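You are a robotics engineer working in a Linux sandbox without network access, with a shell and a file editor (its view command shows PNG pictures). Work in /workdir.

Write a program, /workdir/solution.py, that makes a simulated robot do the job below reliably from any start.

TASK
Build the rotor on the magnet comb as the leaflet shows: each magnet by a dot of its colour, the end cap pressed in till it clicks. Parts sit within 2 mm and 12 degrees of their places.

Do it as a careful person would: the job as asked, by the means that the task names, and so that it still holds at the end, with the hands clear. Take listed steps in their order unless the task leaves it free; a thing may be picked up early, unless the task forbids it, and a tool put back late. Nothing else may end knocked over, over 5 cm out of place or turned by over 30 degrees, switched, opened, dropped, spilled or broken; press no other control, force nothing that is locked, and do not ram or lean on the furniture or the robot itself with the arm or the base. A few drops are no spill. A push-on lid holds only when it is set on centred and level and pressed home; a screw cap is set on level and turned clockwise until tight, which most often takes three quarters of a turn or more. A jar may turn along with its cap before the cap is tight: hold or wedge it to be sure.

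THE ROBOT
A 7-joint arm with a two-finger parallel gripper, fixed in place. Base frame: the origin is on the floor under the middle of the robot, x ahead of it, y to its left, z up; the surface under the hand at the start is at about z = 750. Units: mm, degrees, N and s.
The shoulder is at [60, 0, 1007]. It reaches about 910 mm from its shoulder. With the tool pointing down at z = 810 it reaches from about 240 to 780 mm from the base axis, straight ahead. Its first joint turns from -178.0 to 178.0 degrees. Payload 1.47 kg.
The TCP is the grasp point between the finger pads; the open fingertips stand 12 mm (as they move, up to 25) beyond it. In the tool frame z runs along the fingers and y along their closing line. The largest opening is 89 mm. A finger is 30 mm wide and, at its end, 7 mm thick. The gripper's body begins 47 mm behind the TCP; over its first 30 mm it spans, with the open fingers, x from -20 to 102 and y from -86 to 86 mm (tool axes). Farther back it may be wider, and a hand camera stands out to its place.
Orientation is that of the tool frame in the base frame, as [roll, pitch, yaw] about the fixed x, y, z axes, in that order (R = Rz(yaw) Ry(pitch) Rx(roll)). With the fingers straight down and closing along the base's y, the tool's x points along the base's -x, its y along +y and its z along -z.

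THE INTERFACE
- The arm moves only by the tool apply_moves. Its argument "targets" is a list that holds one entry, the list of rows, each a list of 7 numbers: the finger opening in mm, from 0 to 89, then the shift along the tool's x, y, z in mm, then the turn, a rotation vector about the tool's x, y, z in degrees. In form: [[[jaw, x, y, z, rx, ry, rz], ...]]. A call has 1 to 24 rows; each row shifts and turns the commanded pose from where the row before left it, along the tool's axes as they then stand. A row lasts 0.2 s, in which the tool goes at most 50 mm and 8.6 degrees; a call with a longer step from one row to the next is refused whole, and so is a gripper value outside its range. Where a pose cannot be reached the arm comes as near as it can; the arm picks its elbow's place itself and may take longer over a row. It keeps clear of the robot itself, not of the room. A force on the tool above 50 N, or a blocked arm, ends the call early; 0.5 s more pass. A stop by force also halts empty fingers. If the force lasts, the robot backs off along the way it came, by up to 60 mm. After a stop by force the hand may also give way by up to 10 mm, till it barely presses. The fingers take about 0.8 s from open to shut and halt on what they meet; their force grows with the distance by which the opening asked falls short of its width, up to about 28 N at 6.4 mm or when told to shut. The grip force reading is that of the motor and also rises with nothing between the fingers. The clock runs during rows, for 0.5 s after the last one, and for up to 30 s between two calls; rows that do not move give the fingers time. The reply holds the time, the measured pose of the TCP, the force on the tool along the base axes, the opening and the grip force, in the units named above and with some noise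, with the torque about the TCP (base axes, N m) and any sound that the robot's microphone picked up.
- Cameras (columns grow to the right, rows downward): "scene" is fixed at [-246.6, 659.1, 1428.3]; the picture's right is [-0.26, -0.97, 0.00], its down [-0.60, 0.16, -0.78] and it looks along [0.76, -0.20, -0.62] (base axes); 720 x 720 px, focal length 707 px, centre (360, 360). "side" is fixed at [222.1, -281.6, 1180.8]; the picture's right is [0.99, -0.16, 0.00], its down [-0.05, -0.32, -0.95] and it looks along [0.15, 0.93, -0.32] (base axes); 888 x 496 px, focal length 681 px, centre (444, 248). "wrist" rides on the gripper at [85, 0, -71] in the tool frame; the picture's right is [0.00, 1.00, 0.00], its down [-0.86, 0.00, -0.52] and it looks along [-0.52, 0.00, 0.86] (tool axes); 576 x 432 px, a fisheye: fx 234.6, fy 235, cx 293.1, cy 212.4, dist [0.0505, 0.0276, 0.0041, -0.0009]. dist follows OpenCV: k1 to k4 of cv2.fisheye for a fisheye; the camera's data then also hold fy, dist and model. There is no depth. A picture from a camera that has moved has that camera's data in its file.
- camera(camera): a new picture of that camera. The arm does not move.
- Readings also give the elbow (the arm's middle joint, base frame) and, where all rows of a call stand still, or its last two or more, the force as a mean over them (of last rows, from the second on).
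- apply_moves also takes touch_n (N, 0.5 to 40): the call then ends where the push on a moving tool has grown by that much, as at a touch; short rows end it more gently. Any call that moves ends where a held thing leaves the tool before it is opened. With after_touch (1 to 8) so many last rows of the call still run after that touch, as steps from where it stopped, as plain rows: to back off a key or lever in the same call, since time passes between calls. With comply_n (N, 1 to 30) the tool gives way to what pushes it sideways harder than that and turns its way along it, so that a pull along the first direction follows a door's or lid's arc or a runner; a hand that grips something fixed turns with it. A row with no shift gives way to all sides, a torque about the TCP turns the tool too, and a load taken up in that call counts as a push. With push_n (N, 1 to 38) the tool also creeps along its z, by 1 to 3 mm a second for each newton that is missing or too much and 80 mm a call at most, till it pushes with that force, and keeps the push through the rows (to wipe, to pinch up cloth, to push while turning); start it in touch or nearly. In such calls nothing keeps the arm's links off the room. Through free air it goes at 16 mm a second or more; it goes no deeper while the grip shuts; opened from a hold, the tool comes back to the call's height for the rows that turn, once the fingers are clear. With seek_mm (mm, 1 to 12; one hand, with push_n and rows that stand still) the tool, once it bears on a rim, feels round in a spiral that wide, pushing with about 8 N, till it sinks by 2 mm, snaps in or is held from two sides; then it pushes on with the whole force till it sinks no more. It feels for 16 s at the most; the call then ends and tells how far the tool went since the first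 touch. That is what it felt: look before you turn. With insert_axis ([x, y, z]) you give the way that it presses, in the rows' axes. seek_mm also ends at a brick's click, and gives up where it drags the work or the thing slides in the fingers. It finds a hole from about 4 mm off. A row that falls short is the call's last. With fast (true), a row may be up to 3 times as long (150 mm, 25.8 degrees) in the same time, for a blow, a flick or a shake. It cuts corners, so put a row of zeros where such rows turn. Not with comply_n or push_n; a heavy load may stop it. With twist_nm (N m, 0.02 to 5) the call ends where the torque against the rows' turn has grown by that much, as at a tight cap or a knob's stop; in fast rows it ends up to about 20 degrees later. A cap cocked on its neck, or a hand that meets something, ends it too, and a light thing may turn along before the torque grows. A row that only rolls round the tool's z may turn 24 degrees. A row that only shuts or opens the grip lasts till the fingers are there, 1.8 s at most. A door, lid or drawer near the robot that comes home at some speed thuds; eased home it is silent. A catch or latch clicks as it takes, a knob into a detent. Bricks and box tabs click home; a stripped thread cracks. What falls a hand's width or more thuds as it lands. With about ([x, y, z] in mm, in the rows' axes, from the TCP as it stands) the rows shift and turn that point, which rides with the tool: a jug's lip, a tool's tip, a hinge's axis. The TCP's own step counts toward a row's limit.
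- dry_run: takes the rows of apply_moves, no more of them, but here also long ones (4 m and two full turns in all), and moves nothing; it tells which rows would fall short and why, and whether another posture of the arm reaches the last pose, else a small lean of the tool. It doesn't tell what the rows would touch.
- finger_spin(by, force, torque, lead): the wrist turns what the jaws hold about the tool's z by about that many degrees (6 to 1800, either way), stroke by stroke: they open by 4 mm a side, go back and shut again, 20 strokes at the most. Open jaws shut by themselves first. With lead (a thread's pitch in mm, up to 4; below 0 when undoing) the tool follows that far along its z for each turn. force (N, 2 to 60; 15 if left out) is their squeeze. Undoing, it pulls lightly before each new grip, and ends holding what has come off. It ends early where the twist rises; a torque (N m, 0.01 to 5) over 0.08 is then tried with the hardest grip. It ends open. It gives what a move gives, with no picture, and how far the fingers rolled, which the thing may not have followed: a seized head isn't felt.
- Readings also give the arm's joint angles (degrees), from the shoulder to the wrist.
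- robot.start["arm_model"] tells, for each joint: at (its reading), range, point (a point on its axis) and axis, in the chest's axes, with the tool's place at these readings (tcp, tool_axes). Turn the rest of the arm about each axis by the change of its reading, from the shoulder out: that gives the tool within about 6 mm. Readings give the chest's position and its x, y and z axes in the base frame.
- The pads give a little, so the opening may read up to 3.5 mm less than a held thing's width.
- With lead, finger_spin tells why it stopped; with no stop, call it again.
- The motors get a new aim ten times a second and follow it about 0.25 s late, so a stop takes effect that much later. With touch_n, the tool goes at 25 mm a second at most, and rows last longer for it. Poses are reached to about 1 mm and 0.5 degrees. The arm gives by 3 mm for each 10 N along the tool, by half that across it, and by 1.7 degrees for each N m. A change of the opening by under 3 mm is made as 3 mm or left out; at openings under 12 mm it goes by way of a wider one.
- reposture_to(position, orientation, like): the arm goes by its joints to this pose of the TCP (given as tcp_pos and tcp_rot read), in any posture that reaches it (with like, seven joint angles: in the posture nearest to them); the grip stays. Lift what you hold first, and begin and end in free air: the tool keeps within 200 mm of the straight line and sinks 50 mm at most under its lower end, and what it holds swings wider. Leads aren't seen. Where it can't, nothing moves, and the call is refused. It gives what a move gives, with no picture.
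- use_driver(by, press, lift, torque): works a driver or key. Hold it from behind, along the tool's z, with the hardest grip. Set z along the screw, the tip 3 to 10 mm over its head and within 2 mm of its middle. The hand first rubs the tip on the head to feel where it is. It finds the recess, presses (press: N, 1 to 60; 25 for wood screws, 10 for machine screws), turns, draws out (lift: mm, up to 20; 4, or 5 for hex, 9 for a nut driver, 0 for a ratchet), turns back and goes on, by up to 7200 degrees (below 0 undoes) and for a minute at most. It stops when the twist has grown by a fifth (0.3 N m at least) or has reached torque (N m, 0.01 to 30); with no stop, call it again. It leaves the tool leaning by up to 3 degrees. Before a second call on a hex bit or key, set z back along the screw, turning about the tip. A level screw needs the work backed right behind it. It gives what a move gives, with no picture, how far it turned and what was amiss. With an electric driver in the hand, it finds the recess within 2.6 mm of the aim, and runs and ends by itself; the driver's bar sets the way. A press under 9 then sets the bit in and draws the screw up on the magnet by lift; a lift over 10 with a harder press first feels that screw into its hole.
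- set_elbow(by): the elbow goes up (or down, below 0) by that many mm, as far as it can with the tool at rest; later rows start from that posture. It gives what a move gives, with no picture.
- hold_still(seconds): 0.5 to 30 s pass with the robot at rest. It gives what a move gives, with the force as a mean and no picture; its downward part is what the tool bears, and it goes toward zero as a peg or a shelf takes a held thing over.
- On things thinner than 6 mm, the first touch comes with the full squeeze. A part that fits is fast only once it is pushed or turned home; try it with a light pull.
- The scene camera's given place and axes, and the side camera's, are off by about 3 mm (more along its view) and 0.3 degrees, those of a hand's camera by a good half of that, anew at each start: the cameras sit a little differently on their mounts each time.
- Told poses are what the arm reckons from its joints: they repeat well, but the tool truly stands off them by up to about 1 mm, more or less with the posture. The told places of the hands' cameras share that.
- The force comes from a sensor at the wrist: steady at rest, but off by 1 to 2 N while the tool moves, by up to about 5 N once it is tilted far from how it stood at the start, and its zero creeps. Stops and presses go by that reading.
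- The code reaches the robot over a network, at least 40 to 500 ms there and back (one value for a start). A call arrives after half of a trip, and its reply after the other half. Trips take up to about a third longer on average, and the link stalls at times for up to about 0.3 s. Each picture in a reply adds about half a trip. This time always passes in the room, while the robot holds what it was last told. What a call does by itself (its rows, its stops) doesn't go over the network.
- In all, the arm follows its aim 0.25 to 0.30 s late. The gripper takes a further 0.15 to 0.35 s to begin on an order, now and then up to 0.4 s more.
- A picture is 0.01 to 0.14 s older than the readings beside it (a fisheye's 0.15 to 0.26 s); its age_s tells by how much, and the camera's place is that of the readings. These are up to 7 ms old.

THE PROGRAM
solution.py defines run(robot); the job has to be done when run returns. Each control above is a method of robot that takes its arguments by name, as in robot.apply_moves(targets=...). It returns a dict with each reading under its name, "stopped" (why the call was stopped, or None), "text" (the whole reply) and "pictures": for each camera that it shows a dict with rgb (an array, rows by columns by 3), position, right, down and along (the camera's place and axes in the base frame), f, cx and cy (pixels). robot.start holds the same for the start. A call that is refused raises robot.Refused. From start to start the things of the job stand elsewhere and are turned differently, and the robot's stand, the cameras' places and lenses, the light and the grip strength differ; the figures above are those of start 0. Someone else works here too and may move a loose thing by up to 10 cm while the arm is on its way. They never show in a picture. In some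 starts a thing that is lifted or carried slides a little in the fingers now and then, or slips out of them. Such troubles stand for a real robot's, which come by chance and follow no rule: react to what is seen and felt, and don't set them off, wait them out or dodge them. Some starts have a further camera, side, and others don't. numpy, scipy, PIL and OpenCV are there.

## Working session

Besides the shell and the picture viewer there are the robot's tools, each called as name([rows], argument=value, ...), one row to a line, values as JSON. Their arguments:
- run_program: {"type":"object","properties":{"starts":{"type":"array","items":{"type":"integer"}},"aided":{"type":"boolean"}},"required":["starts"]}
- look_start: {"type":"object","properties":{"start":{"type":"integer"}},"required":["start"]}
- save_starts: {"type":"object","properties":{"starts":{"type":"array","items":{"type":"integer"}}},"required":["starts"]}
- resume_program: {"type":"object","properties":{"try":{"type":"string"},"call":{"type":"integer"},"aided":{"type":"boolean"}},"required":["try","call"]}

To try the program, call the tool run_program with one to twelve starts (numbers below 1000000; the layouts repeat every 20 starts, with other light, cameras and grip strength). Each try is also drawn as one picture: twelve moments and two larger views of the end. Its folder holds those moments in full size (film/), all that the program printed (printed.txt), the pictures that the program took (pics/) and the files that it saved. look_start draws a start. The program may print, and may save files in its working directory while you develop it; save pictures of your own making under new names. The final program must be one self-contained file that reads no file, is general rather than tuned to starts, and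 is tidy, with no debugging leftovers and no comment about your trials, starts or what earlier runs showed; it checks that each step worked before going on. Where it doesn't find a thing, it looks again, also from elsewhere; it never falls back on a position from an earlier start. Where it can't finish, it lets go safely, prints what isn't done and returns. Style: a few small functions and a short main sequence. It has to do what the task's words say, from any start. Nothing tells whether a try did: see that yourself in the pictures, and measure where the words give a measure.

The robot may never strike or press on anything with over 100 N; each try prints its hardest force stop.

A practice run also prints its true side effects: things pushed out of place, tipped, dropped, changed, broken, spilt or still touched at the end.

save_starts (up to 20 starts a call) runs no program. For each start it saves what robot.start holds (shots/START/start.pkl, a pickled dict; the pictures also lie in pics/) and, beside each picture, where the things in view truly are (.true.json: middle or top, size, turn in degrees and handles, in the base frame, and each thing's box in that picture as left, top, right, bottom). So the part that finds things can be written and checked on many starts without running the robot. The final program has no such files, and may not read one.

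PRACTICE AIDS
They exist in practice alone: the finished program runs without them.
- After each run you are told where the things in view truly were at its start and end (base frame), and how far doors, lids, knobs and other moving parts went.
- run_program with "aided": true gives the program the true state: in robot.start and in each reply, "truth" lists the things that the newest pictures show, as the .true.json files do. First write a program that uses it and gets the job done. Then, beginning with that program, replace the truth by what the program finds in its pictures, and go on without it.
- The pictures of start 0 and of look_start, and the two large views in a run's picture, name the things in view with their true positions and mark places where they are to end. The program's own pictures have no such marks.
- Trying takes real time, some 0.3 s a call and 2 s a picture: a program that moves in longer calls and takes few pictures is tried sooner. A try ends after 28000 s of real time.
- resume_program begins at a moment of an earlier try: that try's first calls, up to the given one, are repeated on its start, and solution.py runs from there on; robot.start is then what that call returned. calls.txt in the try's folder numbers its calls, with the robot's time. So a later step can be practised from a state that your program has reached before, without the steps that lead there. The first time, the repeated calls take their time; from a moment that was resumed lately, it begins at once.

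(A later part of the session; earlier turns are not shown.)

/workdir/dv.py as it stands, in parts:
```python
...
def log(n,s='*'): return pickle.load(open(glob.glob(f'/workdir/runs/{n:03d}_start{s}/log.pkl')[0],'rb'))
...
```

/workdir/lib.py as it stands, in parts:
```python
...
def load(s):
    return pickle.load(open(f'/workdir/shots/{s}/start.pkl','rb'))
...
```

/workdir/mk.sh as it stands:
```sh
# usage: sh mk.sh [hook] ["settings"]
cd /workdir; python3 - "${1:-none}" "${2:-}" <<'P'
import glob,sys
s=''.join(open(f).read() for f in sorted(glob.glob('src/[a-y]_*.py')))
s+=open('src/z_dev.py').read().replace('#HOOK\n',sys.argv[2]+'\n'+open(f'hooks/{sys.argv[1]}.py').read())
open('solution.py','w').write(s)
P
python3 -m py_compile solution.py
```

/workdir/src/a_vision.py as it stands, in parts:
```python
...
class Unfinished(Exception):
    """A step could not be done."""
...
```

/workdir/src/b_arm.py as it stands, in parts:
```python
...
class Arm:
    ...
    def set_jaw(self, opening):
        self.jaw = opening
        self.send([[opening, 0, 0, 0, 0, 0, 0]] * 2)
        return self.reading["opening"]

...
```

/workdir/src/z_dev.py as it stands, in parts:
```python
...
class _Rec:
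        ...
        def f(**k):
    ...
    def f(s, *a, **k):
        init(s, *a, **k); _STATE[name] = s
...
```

View /workdir/v/r518.png

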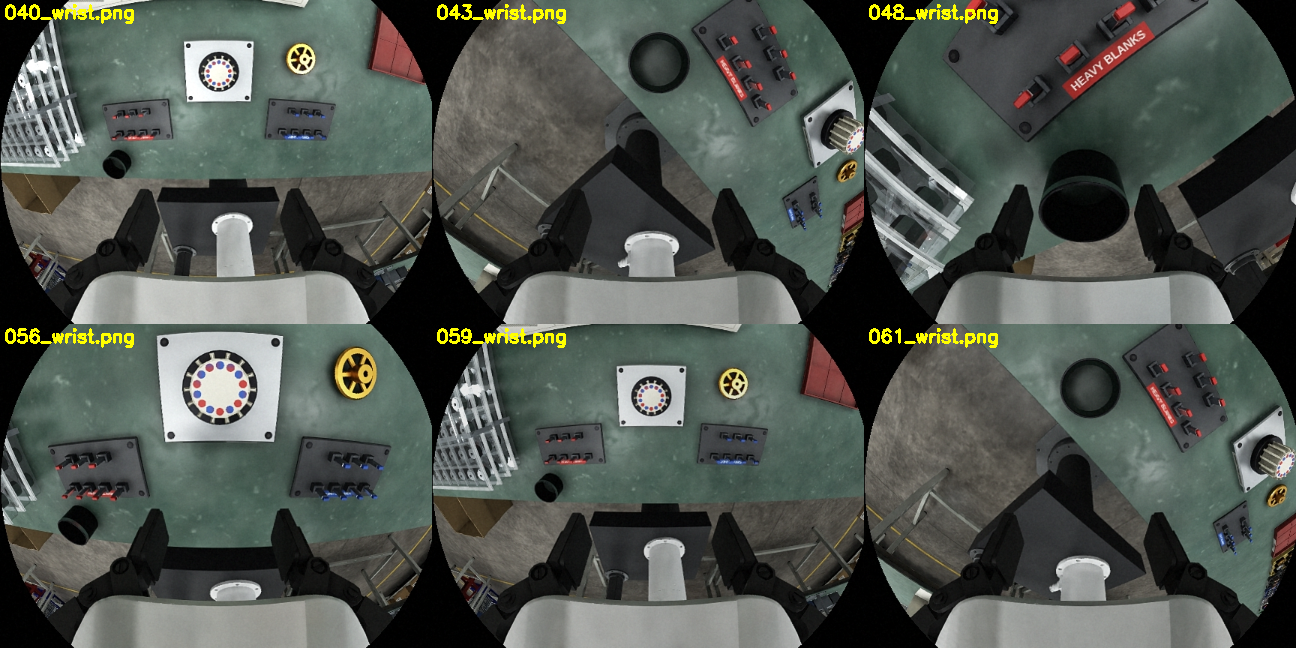

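run_program(starts=[7001,7023,7046,7068,7090,7112,7133,7157,7179,7194], aided=false)

```text
start 7001: the program ran to its end; ended at 507 s after 266 calls; force stops 0; side effects: none; picture: runs/035_start7001/film.png
truly, at the start (base frame, mm): steel rotor ring middle [385.0, 539.0, 769.0], turned -108.0 degrees; red magnet blank middle [266.0, 481.0, 772.0], turned -45.0 degrees; red magnet blank middle [285.0, 461.0, 772.0], turned -45.0 degrees; red magnet blank middle [305.0, 441.0, 772.0], turned -45.0 degrees; red magnet blank middle [325.0, 422.0, 772.0], turned -45.0 degrees; red magnet blank middle [307.0, 502.0, 772.0], turned -45.0 degrees; red magnet blank middle [326.0, 482.0, 772.0], turned -45.0 degrees; red magnet blank middle [346.0, 463.0, 772.0], turned -45.0 degrees; blue magnet blank middle [506.0, 241.0, 772.0], turned -45.0 degrees; blue magnet blank middle [526.0, 221.0, 772.0], turned -45.0 degrees; blue magnet blank middle [546.0, 201.0, 772.0], turned -45.0 degrees; blue magnet blank middle [566.0, 181.0, 772.0], turned -45.0 degrees; blue magnet blank middle [547.0, 262.0, 772.0], turned -45.0 degrees; blue magnet blank middle [567.0, 242.0, 772.0], turned -45.0 degrees; blue magnet blank middle [587.0, 222.0, 772.0], turned -45.0 degrees; spoked end cap middle [712.0, 274.0, 761.0], turned 65.0 degrees
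truly, at the end (base frame, mm): steel rotor ring middle [495.0, 410.0, 793.0], turned -122.0 degrees; red magnet blank middle [517.0, 419.0, 790.0], turned -69.0 degrees; red magnet blank middle [502.0, 433.0, 790.0], turned -19.0 degrees; red magnet blank middle [482.0, 431.0, 790.0], turned 33.0 degrees; red magnet blank middle [471.0, 413.0, 790.0], turned -96.0 degrees; red magnet blank middle [477.0, 393.0, 790.0], turned -46.0 degrees; red magnet blank middle [497.0, 386.0, 790.0], turned 6.0 degrees; red magnet blank middle [515.0, 397.0, 790.0], turned 58.0 degrees; blue magnet blank middle [512.0, 427.0, 790.0], turned -43.0 degrees; blue magnet blank middle [492.0, 434.0, 790.0], turned 7.0 degrees; blue magnet blank middle [474.0, 423.0, 790.0], turned 63.0 degrees; blue magnet blank middle [472.0, 402.0, 790.0], turned -71.0 degrees; blue magnet blank middle [487.0, 388.0, 790.0], turned -22.0 degrees; blue magnet blank middle [508.0, 390.0, 790.0], turned -147.0 degrees; blue magnet blank middle [519.0, 407.0, 790.0], turned -95.0 degrees; spoked end cap middle [495.0, 410.0, 818.0], turned -105.0 degrees
The rotor is built.

start 7023: the program ran to its end; ended at 501 s after 264 calls; force stops 0; side effects: none; picture: runs/035_start7023/film.png
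truly, at the start (base frame, mm): steel rotor ring middle [493.0, 342.0, 769.0], turned 25.0 degrees; red magnet blank middle [124.0, 481.0, 772.0], turned -45.0 degrees; red magnet blank middle [144.0, 461.0, 772.0], turned -45.0 degrees; red magnet blank middle [164.0, 441.0, 772.0], turned -45.0 degrees; red magnet blank middle [184.0, 422.0, 772.0], turned -45.0 degrees; red magnet blank middle [165.0, 502.0, 772.0], turned -45.0 degrees; red magnet blank middle [185.0, 482.0, 772.0], turned -45.0 degrees; red magnet blank middle [205.0, 463.0, 772.0], turned -45.0 degrees; blue magnet blank middle [365.0, 241.0, 772.0], turned -45.0 degrees; blue magnet blank middle [385.0, 221.0, 772.0], turned -45.0 degrees; blue magnet blank middle [404.0, 201.0, 772.0], turned -45.0 degrees; blue magnet blank middle [424.0, 181.0, 772.0], turned -45.0 degrees; blue magnet blank middle [406.0, 262.0, 772.0], turned -45.0 degrees; blue magnet blank middle [426.0, 242.0, 772.0], turned -45.0 degrees; blue magnet blank middle [445.0, 222.0, 772.0], turned -45.0 degrees; spoked end cap middle [280.0, 305.0, 761.0], turned -162.0 degrees
truly, at the end (base frame, mm): steel rotor ring middle [353.0, 410.0, 793.0], turned -172.0 degrees; red magnet blank middle [376.0, 418.0, 790.0], turned -71.0 degrees; red magnet blank middle [361.0, 433.0, 790.0], turned -19.0 degrees; red magnet blank middle [341.0, 431.0, 790.0], turned 32.0 degrees; red magnet blank middle [329.0, 413.0, 790.0], turned -97.0 degrees; red magnet blank middle [336.0, 393.0, 790.0], turned -45.0 degrees; red magnet blank middle [356.0, 387.0, 790.0], turned 5.0 degrees; red magnet blank middle [374.0, 398.0, 790.0], turned 58.0 degrees; blue magnet blank middle [370.0, 428.0, 790.0], turned -45.0 degrees;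 blue magnet blank middle [351.0, 434.0, 790.0], turned 6.0 degrees; blue magnet blank middle [333.0, 423.0, 790.0], turned 58.0 degrees; blue magnet blank middle [331.0, 403.0, 790.0], turned -71.0 degrees; blue magnet blank middle [345.0, 387.0, 790.0], turned -21.0 degrees; blue magnet blank middle [367.0, 390.0, 790.0], turned -148.0 degrees; blue magnet blank middle [378.0, 407.0, 790.0], turned -98.0 degrees; spoked end cap middle [353.0, 410.0, 818.0], turned -105.0 degrees
The rotor is built.

start 7046: the program ran to its end; ended at 774 s after 399 calls; force stops 0; side effects: none; picture: runs/035_start7046/film.png
truly, at the start (base frame, mm): steel rotor ring middle [343.0, 211.0, 769.0], turned 121.0 degrees; red magnet blank middle [195.0, 410.0, 772.0], turned -45.0 degrees; red magnet blank middle [215.0, 390.0, 772.0], turned -45.0 degrees; red magnet blank middle [235.0, 371.0, 772.0], turned -45.0 degrees; red magnet blank middle [254.0, 351.0, 772.0], turned -45.0 degrees; red magnet blank middle [236.0, 431.0, 772.0], turned -45.0 degrees; red magnet blank middle [256.0, 412.0, 772.0], turned -45.0 degrees; red magnet blank middle [276.0, 392.0, 772.0], turned -45.0 degrees; blue magnet blank middle [436.0, 170.0, 772.0], turned -45.0 degrees; blue magnet blank middle [455.0, 150.0, 772.0], turned -45.0 degrees; blue magnet blank middle [475.0, 130.0, 772.0], turned -45.0 degrees; blue magnet blank middle [495.0, 111.0, 772.0], turned -45.0 degrees; blue magnet blank middle [477.0, 191.0, 772.0], turned -45.0 degrees; blue magnet blank middle [496.0, 171.0, 772.0], turned -45.0 degrees; blue magnet blank middle [516.0, 152.0, 772.0], turned -45.0 degrees; spoked end cap middle [611.0, 205.0, 761.0], turned 9.0 degrees
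truly, at the end (base frame, mm): steel rotor ring middle [424.0, 340.0, 793.0], turned 156.0 degrees; red magnet blank middle [400.0, 342.0, 790.0], turned -95.0 degrees; red magnet blank middle [407.0, 323.0, 790.0], turned -45.0 degrees; red magnet blank middle [427.0, 315.0, 790.0], turned 6.0 degrees; red magnet blank middle [445.0, 327.0, 790.0], turned 58.0 degrees; blue magnet blank middle [441.0, 356.0, 790.0], turned -48.0 degrees; blue magnet blank middle [421.0, 363.0, 790.0], turned 6.0 degrees; blue magnet blank middle [448.0, 337.0, 790.0], turned 84.0 degrees; blue magnet blank middle [404.0, 353.0, 790.0], turned 59.0 degrees; blue magnet blank middle [401.0, 332.0, 790.0], turned -70.0 degrees; blue magnet blank middle [416.0, 317.0, 790.0], turned -19.0 degrees; blue magnet blank middle [437.0, 319.0, 790.0], turned -147.0 degrees; spoked end cap middle [424.0, 340.0, 818.0], turned 73.0 degrees; leaflet middle [538.0, 540.0, 883.0], turned -26.0 degrees
The rotor is built.

start 7068: the program ran to its end; ended at 561 s after 272 calls; force stops 0; side effects: none; picture: runs/035_start7068/film.png
truly, at the start (base frame, mm): steel rotor ring middle [483.0, 198.0, 769.0], turned 21.0 degrees; red magnet blank middle [336.0, 410.0, 772.0], turned -45.0 degrees; red magnet blank middle [356.0, 390.0, 772.0], turned -45.0 degrees; red magnet blank middle [376.0, 371.0, 772.0], turned -45.0 degrees; red magnet blank middle [396.0, 351.0, 772.0], turned -45.0 degrees; red magnet blank middle [377.0, 431.0, 772.0], turned -45.0 degrees; red magnet blank middle [397.0, 412.0, 772.0], turned -45.0 degrees; red magnet blank middle [417.0, 392.0, 772.0], turned -45.0 degrees; blue magnet blank middle [577.0, 170.0, 772.0], turned -45.0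 degrees; blue magnet blank middle [597.0, 150.0, 772.0], turned -45.0 degrees; blue magnet blank middle [617.0, 130.0, 772.0], turned -45.0 degrees; blue magnet blank middle [636.0, 111.0, 772.0], turned -45.0 degrees; blue magnet blank middle [618.0, 191.0, 772.0], turned -45.0 degrees; blue magnet blank middle [638.0, 171.0, 772.0], turned -45.0 degrees; blue magnet blank middle [658.0, 152.0, 772.0], turned -45.0 degrees; spoked end cap middle [751.0, 182.0, 761.0], turned 110.0 degrees
truly, at the end (base frame, mm): steel rotor ring middle [565.0, 340.0, 793.0], turned 45.0 degrees; red magnet blank middle [588.0, 347.0, 790.0], turned -71.0 degrees; red magnet blank middle [573.0, 363.0, 790.0], turned -19.0 degrees; red magnet blank middle [553.0, 360.0, 790.0], turned 31.0 degrees; red magnet blank middle [542.0, 342.0, 790.0], turned -95.0 degrees; red magnet blank middle [549.0, 323.0, 790.0], turned -42.0 degrees; red magnet blank middle [568.0, 316.0, 790.0], turned 6.0 degrees; red magnet blank middle [586.0, 327.0, 790.0], turned 58.0 degrees; blue magnet blank middle [582.0, 357.0, 790.0], turned -45.0 degrees; blue magnet blank middle [563.0, 363.0, 790.0], turned 5.0 degrees; blue magnet blank middle [558.0, 317.0, 790.0], turned -19.0 degrees; blue magnet blank middle [578.0, 319.0, 790.0], turned -148.0 degrees; blue magnet blank middle [590.0, 337.0, 790.0], turned -95.0 degrees; spoked end cap middle [565.0, 340.0, 818.0], turned 132.0 degrees; leaflet middle [755.0, 503.0, 883.0], turned -65.0 degrees; motor tray pack middle [283.0, 707.0, 831.0], turned -45.0 degrees
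The rotor is built.

start 7090: the program ran to its end; ended at 500 s after 264 calls; force stops 0; side effects: none; picture: runs/035_start7090/film.png
truly, at the start (base frame, mm): steel rotor ring middle [379.0, 505.0, 769.0], turned -140.0 degrees; red magnet blank middle [266.0, 410.0, 772.0], turned -45.0 degrees; red magnet blank middle [286.0, 390.0, 772.0], turned -45.0 degrees; red magnet blank middle [305.0, 371.0, 772.0], turned -45.0 degrees; red magnet blank middle [325.0, 351.0, 772.0], turned -45.0 degrees; red magnet blank middle [307.0, 431.0, 772.0], turned -45.0 degrees; red magnet blank middle [327.0, 412.0, 772.0], turned -45.0 degrees; red magnet blank middle [346.0, 392.0, 772.0], turned -45.0 degrees; blue magnet blank middle [506.0, 170.0, 772.0], turned -45.0 degrees; blue magnet blank middle [526.0, 150.0, 772.0], turned -45.0 degrees; blue magnet blank middle [546.0, 130.0, 772.0], turned -45.0 degrees; blue magnet blank middle [566.0, 110.0, 772.0], turned -45.0 degrees; blue magnet blank middle [547.0, 191.0, 772.0], turned -45.0 degrees; blue magnet blank middle [567.0, 171.0, 772.0], turned -45.0 degrees; blue magnet blank middle [587.0, 151.0, 772.0], turned -45.0 degrees; spoked end cap middle [412.0, 260.0, 761.0], turned 99.0 degrees
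truly, at the end (base frame, mm): steel rotor ring middle [495.0, 339.0, 793.0], turned 65.0 degrees; red magnet blank middle [518.0, 348.0, 790.0], turned -70.0 degrees; red magnet blank middle [503.0, 362.0, 790.0], turned -24.0 degrees; red magnet blank middle [482.0, 360.0, 790.0], turned 34.0 degrees; red magnet blank middle [471.0, 342.0, 790.0], turned -95.0 degrees; red magnet blank middle [478.0, 323.0, 790.0], turned -43.0 degrees; red magnet blank middle [498.0, 315.0, 790.0], turned 6.0 degrees; red magnet blank middle [515.0, 327.0, 790.0], turned 58.0 degrees; blue magnet blank middle [512.0, 356.0, 790.0], turned -45.0 degrees; blue magnet blank middle [492.0, 363.0, 790.0], turned 3.0 degrees; blue magnet blank middle [475.0, 352.0, 790.0], turned 62.0 degrees; blue magnet blank middle [472.0, 331.0, 790.0], turned -70.0 degrees; blue magnet blank middle [487.0, 316.0, 790.0], turned -19.0 degrees; blue magnet blank middle [507.0, 319.0, 790.0], turned -148.0 degrees; blue magnet blank middle [519.0, 337.0, 790.0], turned -96.0 degrees; spoked end cap middle [495.0, 339.0, 818.0], turned 135.0 degrees
The rotor is built.

start 7112: the program ran to its end; ended at 568 s after 287 calls; force stops 0; side effects: none; picture: runs/035_start7112/film.png
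truly, at the start (base frame, mm): steel rotor ring middle [398.0, 333.0, 769.0], turned 16.0 degrees; red magnet blank middle [301.0, 516.0, 772.0], turned -45.0 degrees; red magnet blank middle [321.0, 497.0, 772.0], turned -45.0 degrees; red magnet blank middle [341.0, 477.0, 772.0], turned -45.0 degrees; red magnet blank middle [360.0, 457.0, 772.0], turned -45.0 degrees; red magnet blank middle [342.0, 538.0, 772.0], turned -45.0 degrees; red magnet blank middle [362.0, 518.0, 772.0], turned -45.0 degrees; red magnet blank middle [382.0, 498.0, 772.0], turned -45.0 degrees; blue magnet blank middle [542.0, 276.0, 772.0], turned -45.0 degrees; blue magnet blank middle [561.0, 256.0, 772.0], turned -45.0 degrees; blue magnet blank middle [581.0, 236.0, 772.0], turned -45.0 degrees; blue magnet blank middle [601.0, 217.0, 772.0], turned -45.0 degrees; blue magnet blank middle [583.0, 297.0, 772.0], turned -45.0 degrees; blue magnet blank middle [602.0, 277.0, 772.0], turned -45.0 degrees; blue magnet blank middle [622.0, 258.0, 772.0], turned -45.0 degrees; spoked end cap middle [645.0, 351.0, 761.0], turned 86.0 degrees
truly, at the end (base frame, mm): steel rotor ring middle [530.0, 446.0, 793.0], turned 21.0 degrees; red magnet blank middle [553.0, 453.0, 790.0], turned -72.0 degrees; red magnet blank middle [538.0, 468.0, 790.0], turned -19.0 degrees; red magnet blank middle [518.0, 466.0, 790.0], turned 32.0 degrees; red magnet blank middle [506.0, 448.0, 790.0], turned -96.0 degrees; red magnet blank middle [513.0, 429.0, 790.0], turned -45.0 degrees; red magnet blank middle [533.0, 422.0, 790.0], turned 8.0 degrees; red magnet blank middle [550.0, 433.0, 790.0], turned 63.0 degrees; blue magnet blank middle [547.0, 463.0, 790.0], turned -46.0 degrees; blue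 magnet blank middle [527.0, 470.0, 790.0], turned 6.0 degrees; blue magnet blank middle [510.0, 458.0, 790.0], turned 60.0 degrees; blue magnet blank middle [508.0, 438.0, 790.0], turned -70.0 degrees; blue magnet blank middle [522.0, 423.0, 790.0], turned -20.0 degrees; blue magnet blank middle [543.0, 425.0, 790.0], turned -149.0 degrees; blue magnet blank middle [554.0, 443.0, 790.0], turned -96.0 degrees; spoked end cap middle [530.0, 446.0, 818.0], turned 133.0 degrees
The rotor is built.

start 7133: the program ran to its end; ended at 524 s after 261 calls; force stops 0; side effects: none; picture: runs/035_start7133/film.png
truly, at the start (base frame, mm): steel rotor ring middle [348.0, -160.0, 769.0], turned -163.0 degrees; red magnet blank middle [378.0, 52.0, 772.0], turned -90.0 degrees; red magnet blank middle [378.0, 24.0, 772.0], turned -90.0 degrees; red magnet blank middle [378.0, -4.0, 772.0], turned -90.0 degrees; red magnet blank middle [378.0, -32.0, 772.0], turned -90.0 degrees; red magnet blank middle [422.0, 38.0, 772.0], turned -90.0 degrees; red magnet blank middle [422.0, 10.0, 772.0], turned -90.0 degrees; red magnet blank middle [422.0, -18.0, 772.0], turned -90.0 degrees; blue magnet blank middle [378.0, -288.0, 772.0], turned -90.0 degrees; blue magnet blank middle [378.0, -316.0, 772.0], turned -90.0 degrees; blue magnet blank middle [378.0, -344.0, 772.0], turned -90.0 degrees; blue magnet blank middle [378.0, -372.0, 772.0], turned -90.0 degrees; blue magnet blank middle [422.0, -302.0, 772.0], turned -90.0 degrees; blue magnet blank middle [422.0, -330.0, 772.0], turned -90.0 degrees; blue magnet blank middle [422.0, -358.0, 772.0], turned -90.0 degrees; spoked end cap middle [524.0, -382.0, 761.0], turned -24.0 degrees
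truly, at the end (base frame, mm): steel rotor ring middle [490.0, -160.0, 793.0], turned -133.0 degrees; red magnet blank middle [512.0, -149.0, 790.0], turned -63.0 degrees; red magnet blank middle [495.0, -137.0, 790.0], turned -14.0 degrees; red magnet blank middle [475.0, -141.0, 790.0], turned -142.0 degrees; red magnet blank middle [466.0, -160.0, 790.0], turned -90.0 degrees; red magnet blank middle [475.0, -179.0, 790.0], turned -37.0 degrees; red magnet blank middle [496.0, -184.0, 790.0], turned -166.0 degrees; red magnet blank middle [511.0, -171.0, 790.0], turned -119.0 degrees; blue magnet blank middle [505.0, -141.0, 790.0], turned -36.0 degrees; blue magnet blank middle [485.0, -137.0, 790.0], turned -168.0 degrees; blue magnet blank middle [468.0, -150.0, 790.0], turned -115.0 degrees; blue magnet blank middle [468.0, -170.0, 790.0], turned -64.0 degrees; blue magnet blank middle [484.0, -184.0, 790.0], turned -15.0 degrees; blue magnet blank middle [505.0, -179.0, 790.0], turned -141.0 degrees; blue magnet blank middle [514.0, -160.0, 790.0], turned -90.0 degrees; spoked end cap middle [490.0, -160.0, 818.0], turned 30.0 degrees
The rotor is built.

start 7157: the program ran to its end; ended at 479 s after 262 calls; force stops 0; side effects: none; picture: runs/035_start7157/film.png
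truly, at the start (base frame, mm): steel rotor ring middle [302.0, 613.0, 769.0], turned -132.0 degrees; red magnet blank middle [195.0, 552.0, 772.0], turned -45.0 degrees; red magnet blank middle [215.0, 532.0, 772.0], turned -45.0 degrees; red magnet blank middle [235.0, 512.0, 772.0], turned -45.0 degrees; red magnet blank middle [254.0, 492.0, 772.0], turned -45.0 degrees; red magnet blank middle [236.0, 573.0, 772.0], turned -45.0 degrees; red magnet blank middle [256.0, 553.0, 772.0], turned -45.0 degrees; red magnet blank middle [276.0, 533.0, 772.0], turned -45.0 degrees; blue magnet blank middle [435.0, 311.0, 772.0], turned -45.0 degrees; blue magnet blank middle [455.0, 292.0, 772.0], turned -45.0 degrees; blue magnet blank middle [475.0, 272.0, 772.0], turned -45.0 degrees; blue magnet blank middle [495.0, 252.0, 772.0], turned -45.0 degrees; blue magnet blank middle [476.0, 333.0, 772.0], turned -45.0 degrees; blue magnet blank middle [496.0, 313.0, 772.0], turned -45.0 degrees; blue magnet blank middle [516.0, 293.0, 772.0], turned -45.0 degrees; spoked end cap middle [345.0, 440.0, 761.0], turned -172.0 degrees
truly, at the end (base frame, mm): steel rotor ring middle [424.0, 481.0, 793.0], turned -147.0 degrees; red magnet blank middle [447.0, 489.0, 790.0], turned -70.0 degrees; red magnet blank middle [432.0, 504.0, 790.0], turned -19.0 degrees; red magnet blank middle [411.0, 501.0, 790.0], turned 33.0 degrees; red magnet blank middle [400.0, 483.0, 790.0], turned -96.0 degrees; red magnet blank middle [407.0, 464.0, 790.0], turned -46.0 degrees; red magnet blank middle [427.0, 457.0, 790.0], turned 12.0 degrees; red magnet blank middle [445.0, 468.0, 790.0], turned 56.0 degrees; blue magnet blank middle [441.0, 498.0, 790.0], turned -45.0 degrees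; blue magnet blank middle [421.0, 505.0, 790.0], turned 6.0 degrees; blue magnet blank middle [404.0, 494.0, 790.0], turned 60.0 degrees; blue magnet blank middle [401.0, 473.0, 790.0], turned -69.0 degrees; blue magnet blank middle [416.0, 458.0, 790.0], turned -19.0 degrees; blue magnet blank middle [437.0, 461.0, 790.0], turned -147.0 degrees; blue magnet blank middle [448.0, 478.0, 790.0], turned -101.0 degrees; spoked end cap middle [424.0, 481.0, 818.0], turned -164.0 degrees
The rotor is built.

start 7179: the program ran to its end; ended at 1465 s after 772 calls; force stops 0; side effects: none; picture: runs/035_start7179/film.png
truly, at the start (base frame, mm): steel rotor ring middle [392.0, 272.0, 769.0], turned -60.0 degrees; red magnet blank middle [266.0, 481.0, 772.0], turned -45.0 degrees; red magnet blank middle [285.0, 461.0, 772.0], turned -45.0 degrees; red magnet blank middle [305.0, 441.0, 772.0], turned -45.0 degrees; red magnet blank middle [325.0, 422.0, 772.0], turned -45.0 degrees; red magnet blank middle [307.0, 502.0, 772.0], turned -45.0 degrees; red magnet blank middle [326.0, 482.0, 772.0], turned -45.0 degrees; red magnet blank middle [346.0, 463.0, 772.0], turned -45.0 degrees; blue magnet blank middle [506.0, 241.0, 772.0], turned -45.0 degrees; blue magnet blank middle [526.0, 221.0, 772.0], turned -45.0 degrees; blue magnet blank middle [546.0, 201.0, 772.0], turned -45.0 degrees; blue magnet blank middle [566.0, 181.0, 772.0], turned -45.0 degrees; blue magnet blank middle [547.0, 262.0, 772.0], turned -45.0 degrees; blue magnet blank middle [567.0, 242.0, 772.0], turned -45.0 degrees; blue magnet blank middle [587.0, 222.0, 772.0], turned -45.0 degrees; spoked end cap middle [598.0, 338.0, 761.0], turned -106.0 degrees
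truly, at the end (base frame, mm): steel rotor ring middle [495.0, 410.0, 793.0], turned -58.0 degrees; red magnet blank middle [497.0, 386.0, 790.0], turned 6.0 degrees; red magnet blank middle [517.0, 419.0, 790.0], turned -71.0 degrees; red magnet blank middle [503.0, 433.0, 790.0], turned -19.0 degrees; red magnet blank middle [482.0, 430.0, 790.0], turned 31.0 degrees; red magnet blank middle [471.0, 413.0, 790.0], turned -93.0 degrees; red magnet blank middle [388.0, 310.0, 754.0], turned 117.0 degrees; red magnet blank middle [478.0, 393.0, 790.0], turned -46.0 degrees; blue magnet blank middle [506.0, 241.0, 772.0], turned -45.0 degrees; blue magnet blank middle [526.0, 221.0, 772.0], turned -45.0 degrees; blue magnet blank middle [546.0, 201.0, 772.0], turned -45.0 degrees; blue magnet blank middle [566.0, 181.0, 772.0], turned -45.0 degrees; blue magnet blank middle [547.0, 262.0, 772.0], turned -45.0 degrees; blue magnet blank middle [567.0, 242.0, 772.0], turned -45.0 degrees; blue magnet blank middle [587.0, 222.0, 772.0], turned -45.0 degrees; spoked end cap middle [598.0, 338.0, 761.0], turned -106.0 degrees
Stopped, as not all red magnets are in. Not done: the red magnets, the blue magnets, the end cap.

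start 7194: the program ran to its end; ended at 612 s after 366 calls; force stops 0; side effects: none; picture: runs/035_start7194/film.png
truly, at the start (base frame, mm): steel rotor ring middle [462.0, 531.0, 769.0], turned -42.0 degrees; red magnet blank middle [336.0, 481.0, 772.0], turned -45.0 degrees; red magnet blank middle [356.0, 461.0, 772.0], turned -45.0 degrees; red magnet blank middle [376.0, 441.0, 772.0], turned -45.0 degrees; red magnet blank middle [396.0, 422.0, 772.0], turned -45.0 degrees; red magnet blank middle [377.0, 502.0, 772.0], turned -45.0 degrees; red magnet blank middle [397.0, 482.0, 772.0], turned -45.0 degrees; red magnet blank middle [417.0, 463.0, 772.0], turned -45.0 degrees; blue magnet blank middle [577.0, 241.0, 772.0], turned -45.0 degrees; blue magnet blank middle [597.0, 221.0, 772.0], turned -45.0 degrees; blue magnet blank middle [617.0, 201.0, 772.0], turned -45.0 degrees; blue magnet blank middle [636.0, 181.0, 772.0], turned -45.0 degrees; blue magnet blank middle [618.0, 262.0, 772.0], turned -45.0 degrees; blue magnet blank middle [638.0, 242.0, 772.0], turned -45.0 degrees; blue magnet blank middle [658.0, 222.0, 772.0], turned -45.0 degrees; spoked end cap middle [723.0, 267.0, 761.0], turned 48.0 degrees
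truly, at the end (base frame, mm): steel rotor ring middle [565.0, 410.0, 793.0], turned -46.0 degrees; red magnet blank middle [586.0, 397.0, 790.0], turned 58.0 degrees; red magnet blank middle [588.0, 418.0, 790.0], turned -76.0 degrees; red magnet blank middle [574.0, 433.0, 790.0], turned -20.0 degrees; red magnet blank middle [553.0, 431.0, 790.0], turned 28.0 degrees; red magnet blank middle [542.0, 413.0, 790.0], turned -96.0 degrees; red magnet blank middle [549.0, 394.0, 790.0], turned -45.0 degrees; red magnet blank middle [568.0, 386.0, 790.0], turned 8.0 degrees; blue magnet blank middle [582.0, 427.0, 790.0], turned -44.0 degrees; blue magnet blank middle [563.0, 434.0, 790.0], turned 8.0 degrees; blue magnet blank middle [545.0, 423.0, 790.0], turned 58.0 degrees; blue magnet blank middle [543.0, 402.0, 790.0], turned -71.0 degrees; blue magnet blank middle [558.0, 388.0, 790.0], turned -19.0 degrees; blue magnet blank middle [579.0, 390.0, 790.0], turned -146.0 degrees; blue magnet blank middle [589.0, 407.0, 790.0], turned -99.0 degrees; spoked end cap middle [565.0, 410.0, 818.0], turned 78.0 degrees
The rotor is built.
```

```bash
cd /workdir && python3 - <<'P'
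for s in (7179,7046,7194,7112,7068):
    L=[l.split() for l in open(f'runs/035_start{s}/calls.txt')]
    out=[];n=0
    for l in L:
        if l[3]=='camera':
            out.append(f'{n}m C{l[0]}' if n>1 else 'c'); n=0
        else: n+=1
    print(s,' '.join(out[15:]),n)
P
ls runs/035_start7179/pics | grep png | tr '\n' ' ' | sed 's/_wrist.png//g' | cut -c1-900
```

```text
7179 9m C48 c c 9m C62 c 56m C121 6m C128 c 13m C144 c c c c c c c c 7m C168 6m C175 c c c c c 7m C193 6m C200 c c c c c 7m C218 6m C225 c c c c c 7m C243 6m C250 c c c c c 7m C268 6m C275 c c c c c 7m C293 6m C300 c c c c c 7m C318 6m C325 c c c c c 7m C343 6m C350 c c c c c 7m C368 6m C375 c c c c c 49m C435 6m C442 c c c c c 8m C461 c c c c c 49m C521 6m C528 c c c c c 49m C588 6m C595 c c c c c 49m C655 6m C662 c c c c c 49m C722 6m C729 c c c c c 8m C748 c c c c c 14
7046 9m C48 c c 85m C138 c c 33m C176 c 49m C228 c c c c c c c c 12m C257 c c 10m C272 c c 15m C292 c c 19m C316 c c 13m C334 c c c 3m C344 39m C384 12m C397 2
7194 9m C48 c c 8m C61 c 73m C137 c c c c c c c c 15m C169 c c 19m C193 c c 16m C214 c c 100m C319 c c c 4m C330 18m C349 14m C364 2
7112 9m C48 c c 85m C138 c c 85m C228 c c c 3m C238 2m C241 c 3m C247 22m C270 14m C285 2
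7068 9m C48 c c 85m C138 c c 85m C228 c c c 3m C238 18m C257 12m C270 2
000_scene.png 000_side.png 000 003 012 014 017 019 022 024 028 031 034 036 039 041 044 049 062 065 068 080 083 152 160 162 178 180 182 185 187 189 191 193 195 204 212 214 216 219 221 223 232 240 242 244 246 248 250 259 267 269 271 273 275 277 286 294 296 298 300 302 304 313 321 323 325 327 329 331 340 347 349 351 354 356 358 366 374 376 378 380 382 384 393 400 402 404 406 408 411 419 427 429 431 433 435 437 489 496 498 500 502 504 506 516 518 520 522 524 526 578 585 587 589 591 593 595 647 654 656 658 660 662 664 716 723 725 727 729 731 733 784 791 793 796 798 800 802 811 813 815 817 819 821 
```

View /workdir/runs/035_start7179/film.png

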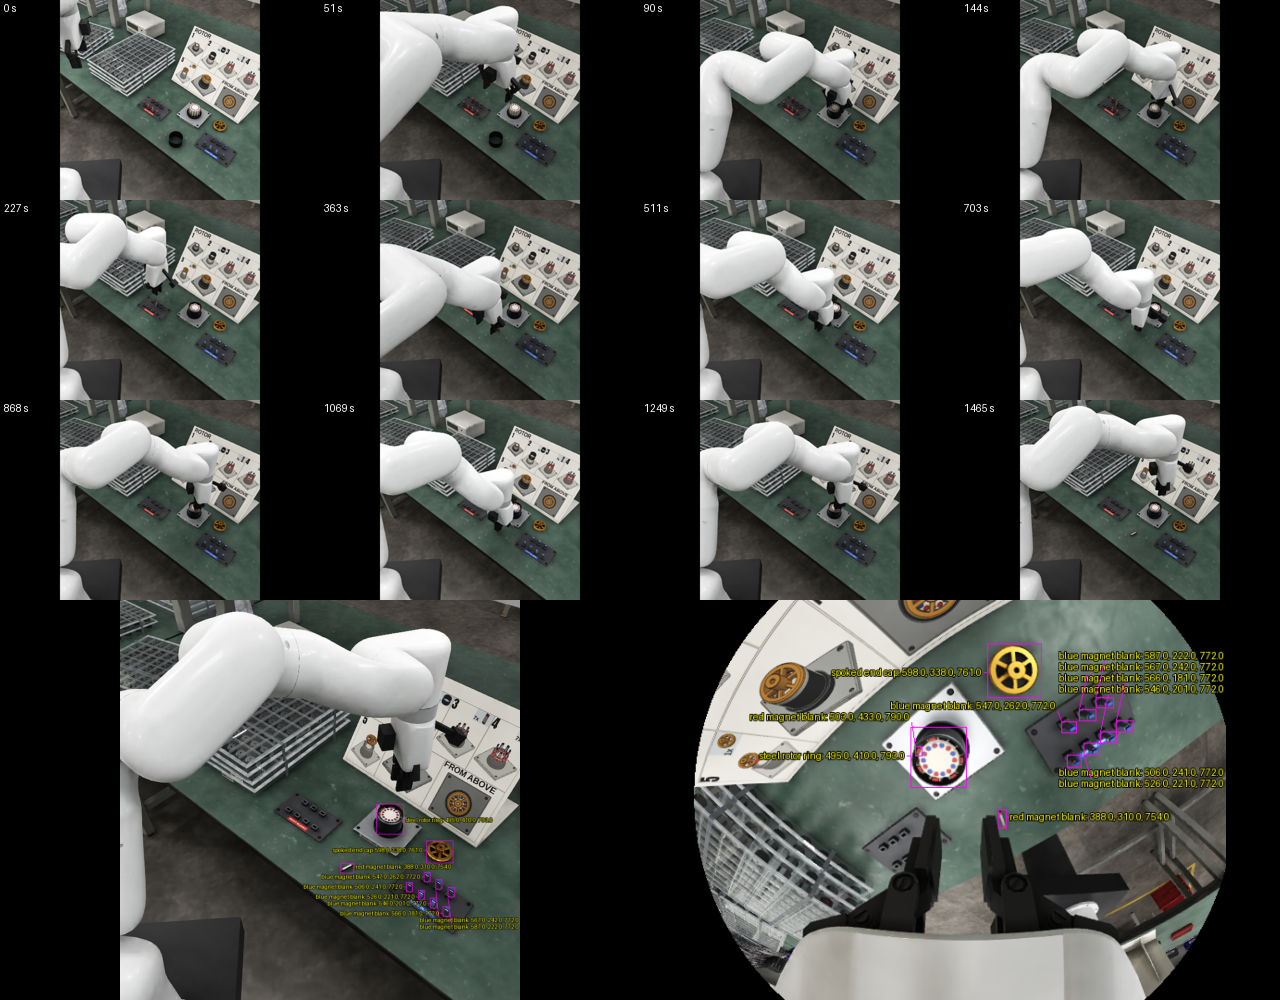

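```bash
cd /workdir && python3 - <<'P'
import glob,cv2,numpy as np
def t(n,box=(10,230,150,440)):
    im=cv2.imread(f'runs/035_start7179/pics/{n:03d}_wrist.png')[box[0]:box[1],box[2]:box[3]]
    return cv2.putText(cv2.resize(im,(400,303),interpolation=cv2.INTER_CUBIC),str(n),(4,18),0,.6,(0,255,255),2)
N=[83,152,162,191,193,195,219,221,223,433,435,437]
ims=[t(n) for n in N]
cv2.imwrite('v/f.png',np.vstack([np.hstack(ims[i:i+3]) for i in range(0,12,3)]))
P
sh mk.sh
```

```text
(no output)
```

View /workdir/v/f.png

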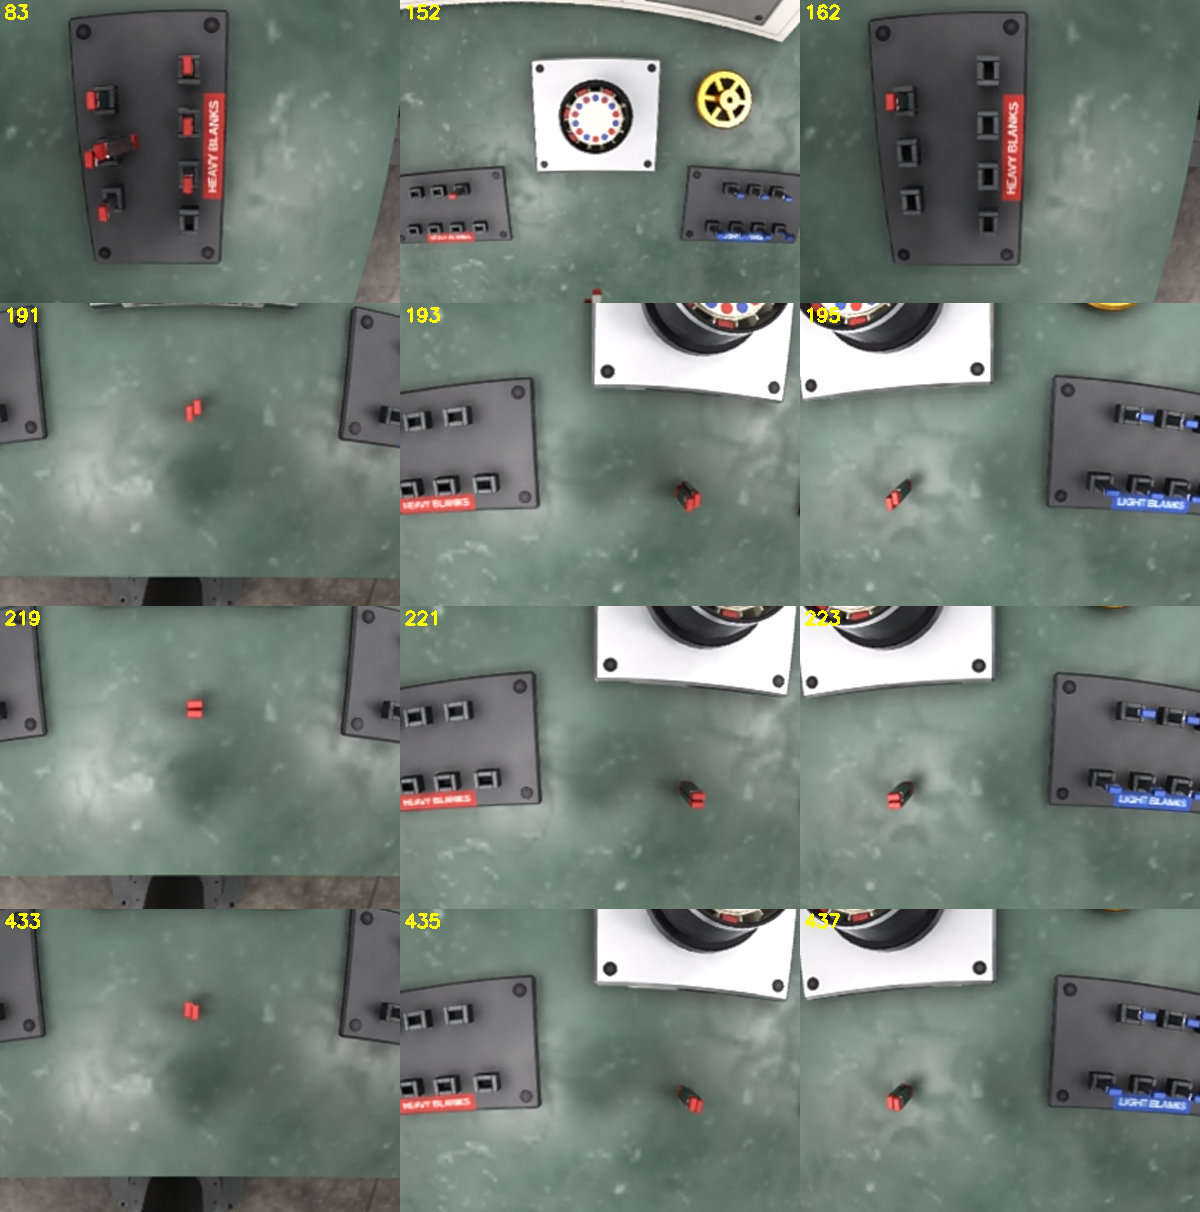

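```bash
cd /workdir && cat > hooks/learn.py <<'P'
def mount_ring(arm, station): arm.set_jaw(89.0); raise Unfinished("only learning")
P
sh mk.sh learn ""
```

```text
(no output)
```

run_program(starts=[7179], aided=true)

```text
start 7179: the program ran to its end; ended at 65 s after 33 calls; force stops 0; side effects: none; picture: runs/036_start7179/film.png
truly, at the start (base frame, mm): steel rotor ring middle [392.0, 272.0, 769.0], turned -60.0 degrees; red magnet blank middle [266.0, 481.0, 772.0], turned -45.0 degrees; red magnet blank middle [285.0, 461.0, 772.0], turned -45.0 degrees; red magnet blank middle [305.0, 441.0, 772.0], turned -45.0 degrees; red magnet blank middle [325.0, 422.0, 772.0], turned -45.0 degrees; red magnet blank middle [307.0, 502.0, 772.0], turned -45.0 degrees; red magnet blank middle [326.0, 482.0, 772.0], turned -45.0 degrees; red magnet blank middle [346.0, 463.0, 772.0], turned -45.0 degrees; blue magnet blank middle [506.0, 241.0, 772.0], turned -45.0 degrees; blue magnet blank middle [526.0, 221.0, 772.0], turned -45.0 degrees; blue magnet blank middle [546.0, 201.0, 772.0], turned -45.0 degrees; blue magnet blank middle [566.0, 181.0, 772.0], turned -45.0 degrees; blue magnet blank middle [547.0, 262.0, 772.0], turned -45.0 degrees; blue magnet blank middle [567.0, 242.0, 772.0], turned -45.0 degrees; blue magnet blank middle [587.0, 222.0, 772.0], turned -45.0 degrees; spoked end cap middle [598.0, 338.0, 761.0], turned -106.0 degrees
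truly, at the end (base frame, mm): steel rotor ring middle [392.0, 272.0, 769.0], turned -60.0 degrees; red magnet blank middle [266.0, 481.0, 772.0], turned -45.0 degrees; red magnet blank middle [285.0, 461.0, 772.0], turned -45.0 degrees; red magnet blank middle [305.0, 441.0, 772.0], turned -45.0 degrees; red magnet blank middle [325.0, 422.0, 772.0], turned -45.0 degrees; red magnet blank middle [307.0, 502.0, 772.0], turned -45.0 degrees; red magnet blank middle [326.0, 482.0, 772.0], turned -45.0 degrees; red magnet blank middle [346.0, 463.0, 772.0], turned -45.0 degrees; blue magnet blank middle [506.0, 241.0, 772.0], turned -45.0 degrees; blue magnet blank middle [526.0, 221.0, 772.0], turned -45.0 degrees; blue magnet blank middle [546.0, 201.0, 772.0], turned -45.0 degrees; blue magnet blank middle [566.0, 181.0, 772.0], turned -45.0 degrees; blue magnet blank middle [547.0, 262.0, 772.0], turned -45.0 degrees; blue magnet blank middle [567.0, 242.0, 772.0], turned -45.0 degrees; blue magnet blank middle [587.0, 222.0, 772.0], turned -45.0 degrees; spoked end cap middle [598.0, 338.0, 761.0], turned -106.0 degrees
Stopped, as only learning. Not done: the ring, the red magnets, the blue magnets, the end cap.
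real 46
```

```bash
cd /workdir && cat > b4.py <<'P'
from dv import *
from collections import defaultdict
for f in sorted(glob.glob('runs/02[78]*/log.pkl'))+sorted(glob.glob('runs/01[0-7]*/log.pkl'))[::3]:
    L=pickle.load(open(f,'rb')); o=[q['opening'] for n,k,q in L if 'take_magnet' in q.get('by',[]) and 'lift' in q['by'] and 'rise' in q['by']]
    if o: print(f[5:-8],sorted(set(o)))
P
python3 b4.py; cat > solution.py <<'P'
def run(robot):
    s = robot.start
    print({k: s[k] for k in ("tcp_pos", "tcp_rot", "opening", "gripper_force")})
    for t in robot.camera(camera="wrist")["truth"]:
        if "red" in t["name"] and t["centre"][2] != 790:
            print(t["centre"], t.get("yaw"), t.get("tilt"))
P
```

```text
027_start17 [4.0]
027_start2 [3.9]
027_start4 [4.0]
027_start5 [4.0]
028_start11 [0.0, 4.2]
028_start17 [4.0]
028_start9 [4.1]
012_start17 [4.0]
013_start16 [4.0]
014_start13 [4.0]
014_start6 [4.0, 8.0]
015_start12 [3.9]
015_start7 [4.1]
```

resume_program(try="035_start7179", call=391, aided=true)

```text
start 7179: the program ran to its end; ended at 816 s after 1 calls; force stops 0; side effects: rotor red is still touched; rotor red is still touched; picture: runs/037_start7179/film.png
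truly, at the start (base frame, mm): steel rotor ring middle [392.0, 272.0, 769.0], turned -60.0 degrees; red magnet blank middle [266.0, 481.0, 772.0], turned -45.0 degrees; red magnet blank middle [285.0, 461.0, 772.0], turned -45.0 degrees; red magnet blank middle [305.0, 441.0, 772.0], turned -45.0 degrees; red magnet blank middle [325.0, 422.0, 772.0], turned -45.0 degrees; red magnet blank middle [307.0, 502.0, 772.0], turned -45.0 degrees; red magnet blank middle [326.0, 482.0, 772.0], turned -45.0 degrees; red magnet blank middle [346.0, 463.0, 772.0], turned -45.0 degrees; blue magnet blank middle [506.0, 241.0, 772.0], turned -45.0 degrees; blue magnet blank middle [526.0, 221.0, 772.0], turned -45.0 degrees; blue magnet blank middle [546.0, 201.0, 772.0], turned -45.0 degrees; blue magnet blank middle [566.0, 181.0, 772.0], turned -45.0 degrees; blue magnet blank middle [547.0, 262.0, 772.0], turned -45.0 degrees; blue magnet blank middle [567.0, 242.0, 772.0], turned -45.0 degrees; blue magnet blank middle [587.0, 222.0, 772.0], turned -45.0 degrees; spoked end cap middle [598.0, 338.0, 761.0], turned -106.0 degrees
truly, at the end (base frame, mm): steel rotor ring middle [495.0, 410.0, 793.0], turned -56.0 degrees; red magnet blank middle [413.0, 323.0, 837.0], turned -9.0 degrees; red magnet blank middle [517.0, 419.0, 790.0], turned -71.0 degrees; red magnet blank middle [503.0, 433.0, 790.0], turned -19.0 degrees; red magnet blank middle [482.0, 430.0, 790.0], turned 31.0 degrees; red magnet blank middle [471.0, 413.0, 790.0], turned -92.0 degrees; red magnet blank middle [403.0, 325.0, 837.0], turned -9.0 degrees; red magnet blank middle [477.0, 393.0, 790.0], turned -46.0 degrees; blue magnet blank middle [506.0, 241.0, 772.0], turned -45.0 degrees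; blue magnet blank middle [526.0, 221.0, 772.0], turned -45.0 degrees; blue magnet blank middle [546.0, 201.0, 772.0], turned -45.0 degrees; blue magnet blank middle [566.0, 181.0, 772.0], turned -45.0 degrees; blue magnet blank middle [547.0, 262.0, 772.0], turned -45.0 degrees; blue magnet blank middle [567.0, 242.0, 772.0], turned -45.0 degrees; blue magnet blank middle [587.0, 222.0, 772.0], turned -45.0 degrees; spoked end cap middle [598.0, 338.0, 761.0], turned -106.0 degrees
{'tcp_pos': [408.8, 323.6, 867.6], 'tcp_rot': [180.0, -0.2, -9.1], 'opening': 3.9, 'gripper_force': 24.9}
[413.0, 323.0, 837.0] -9.0 0
[403.0, 325.0, 837.0] -9.0 3
```

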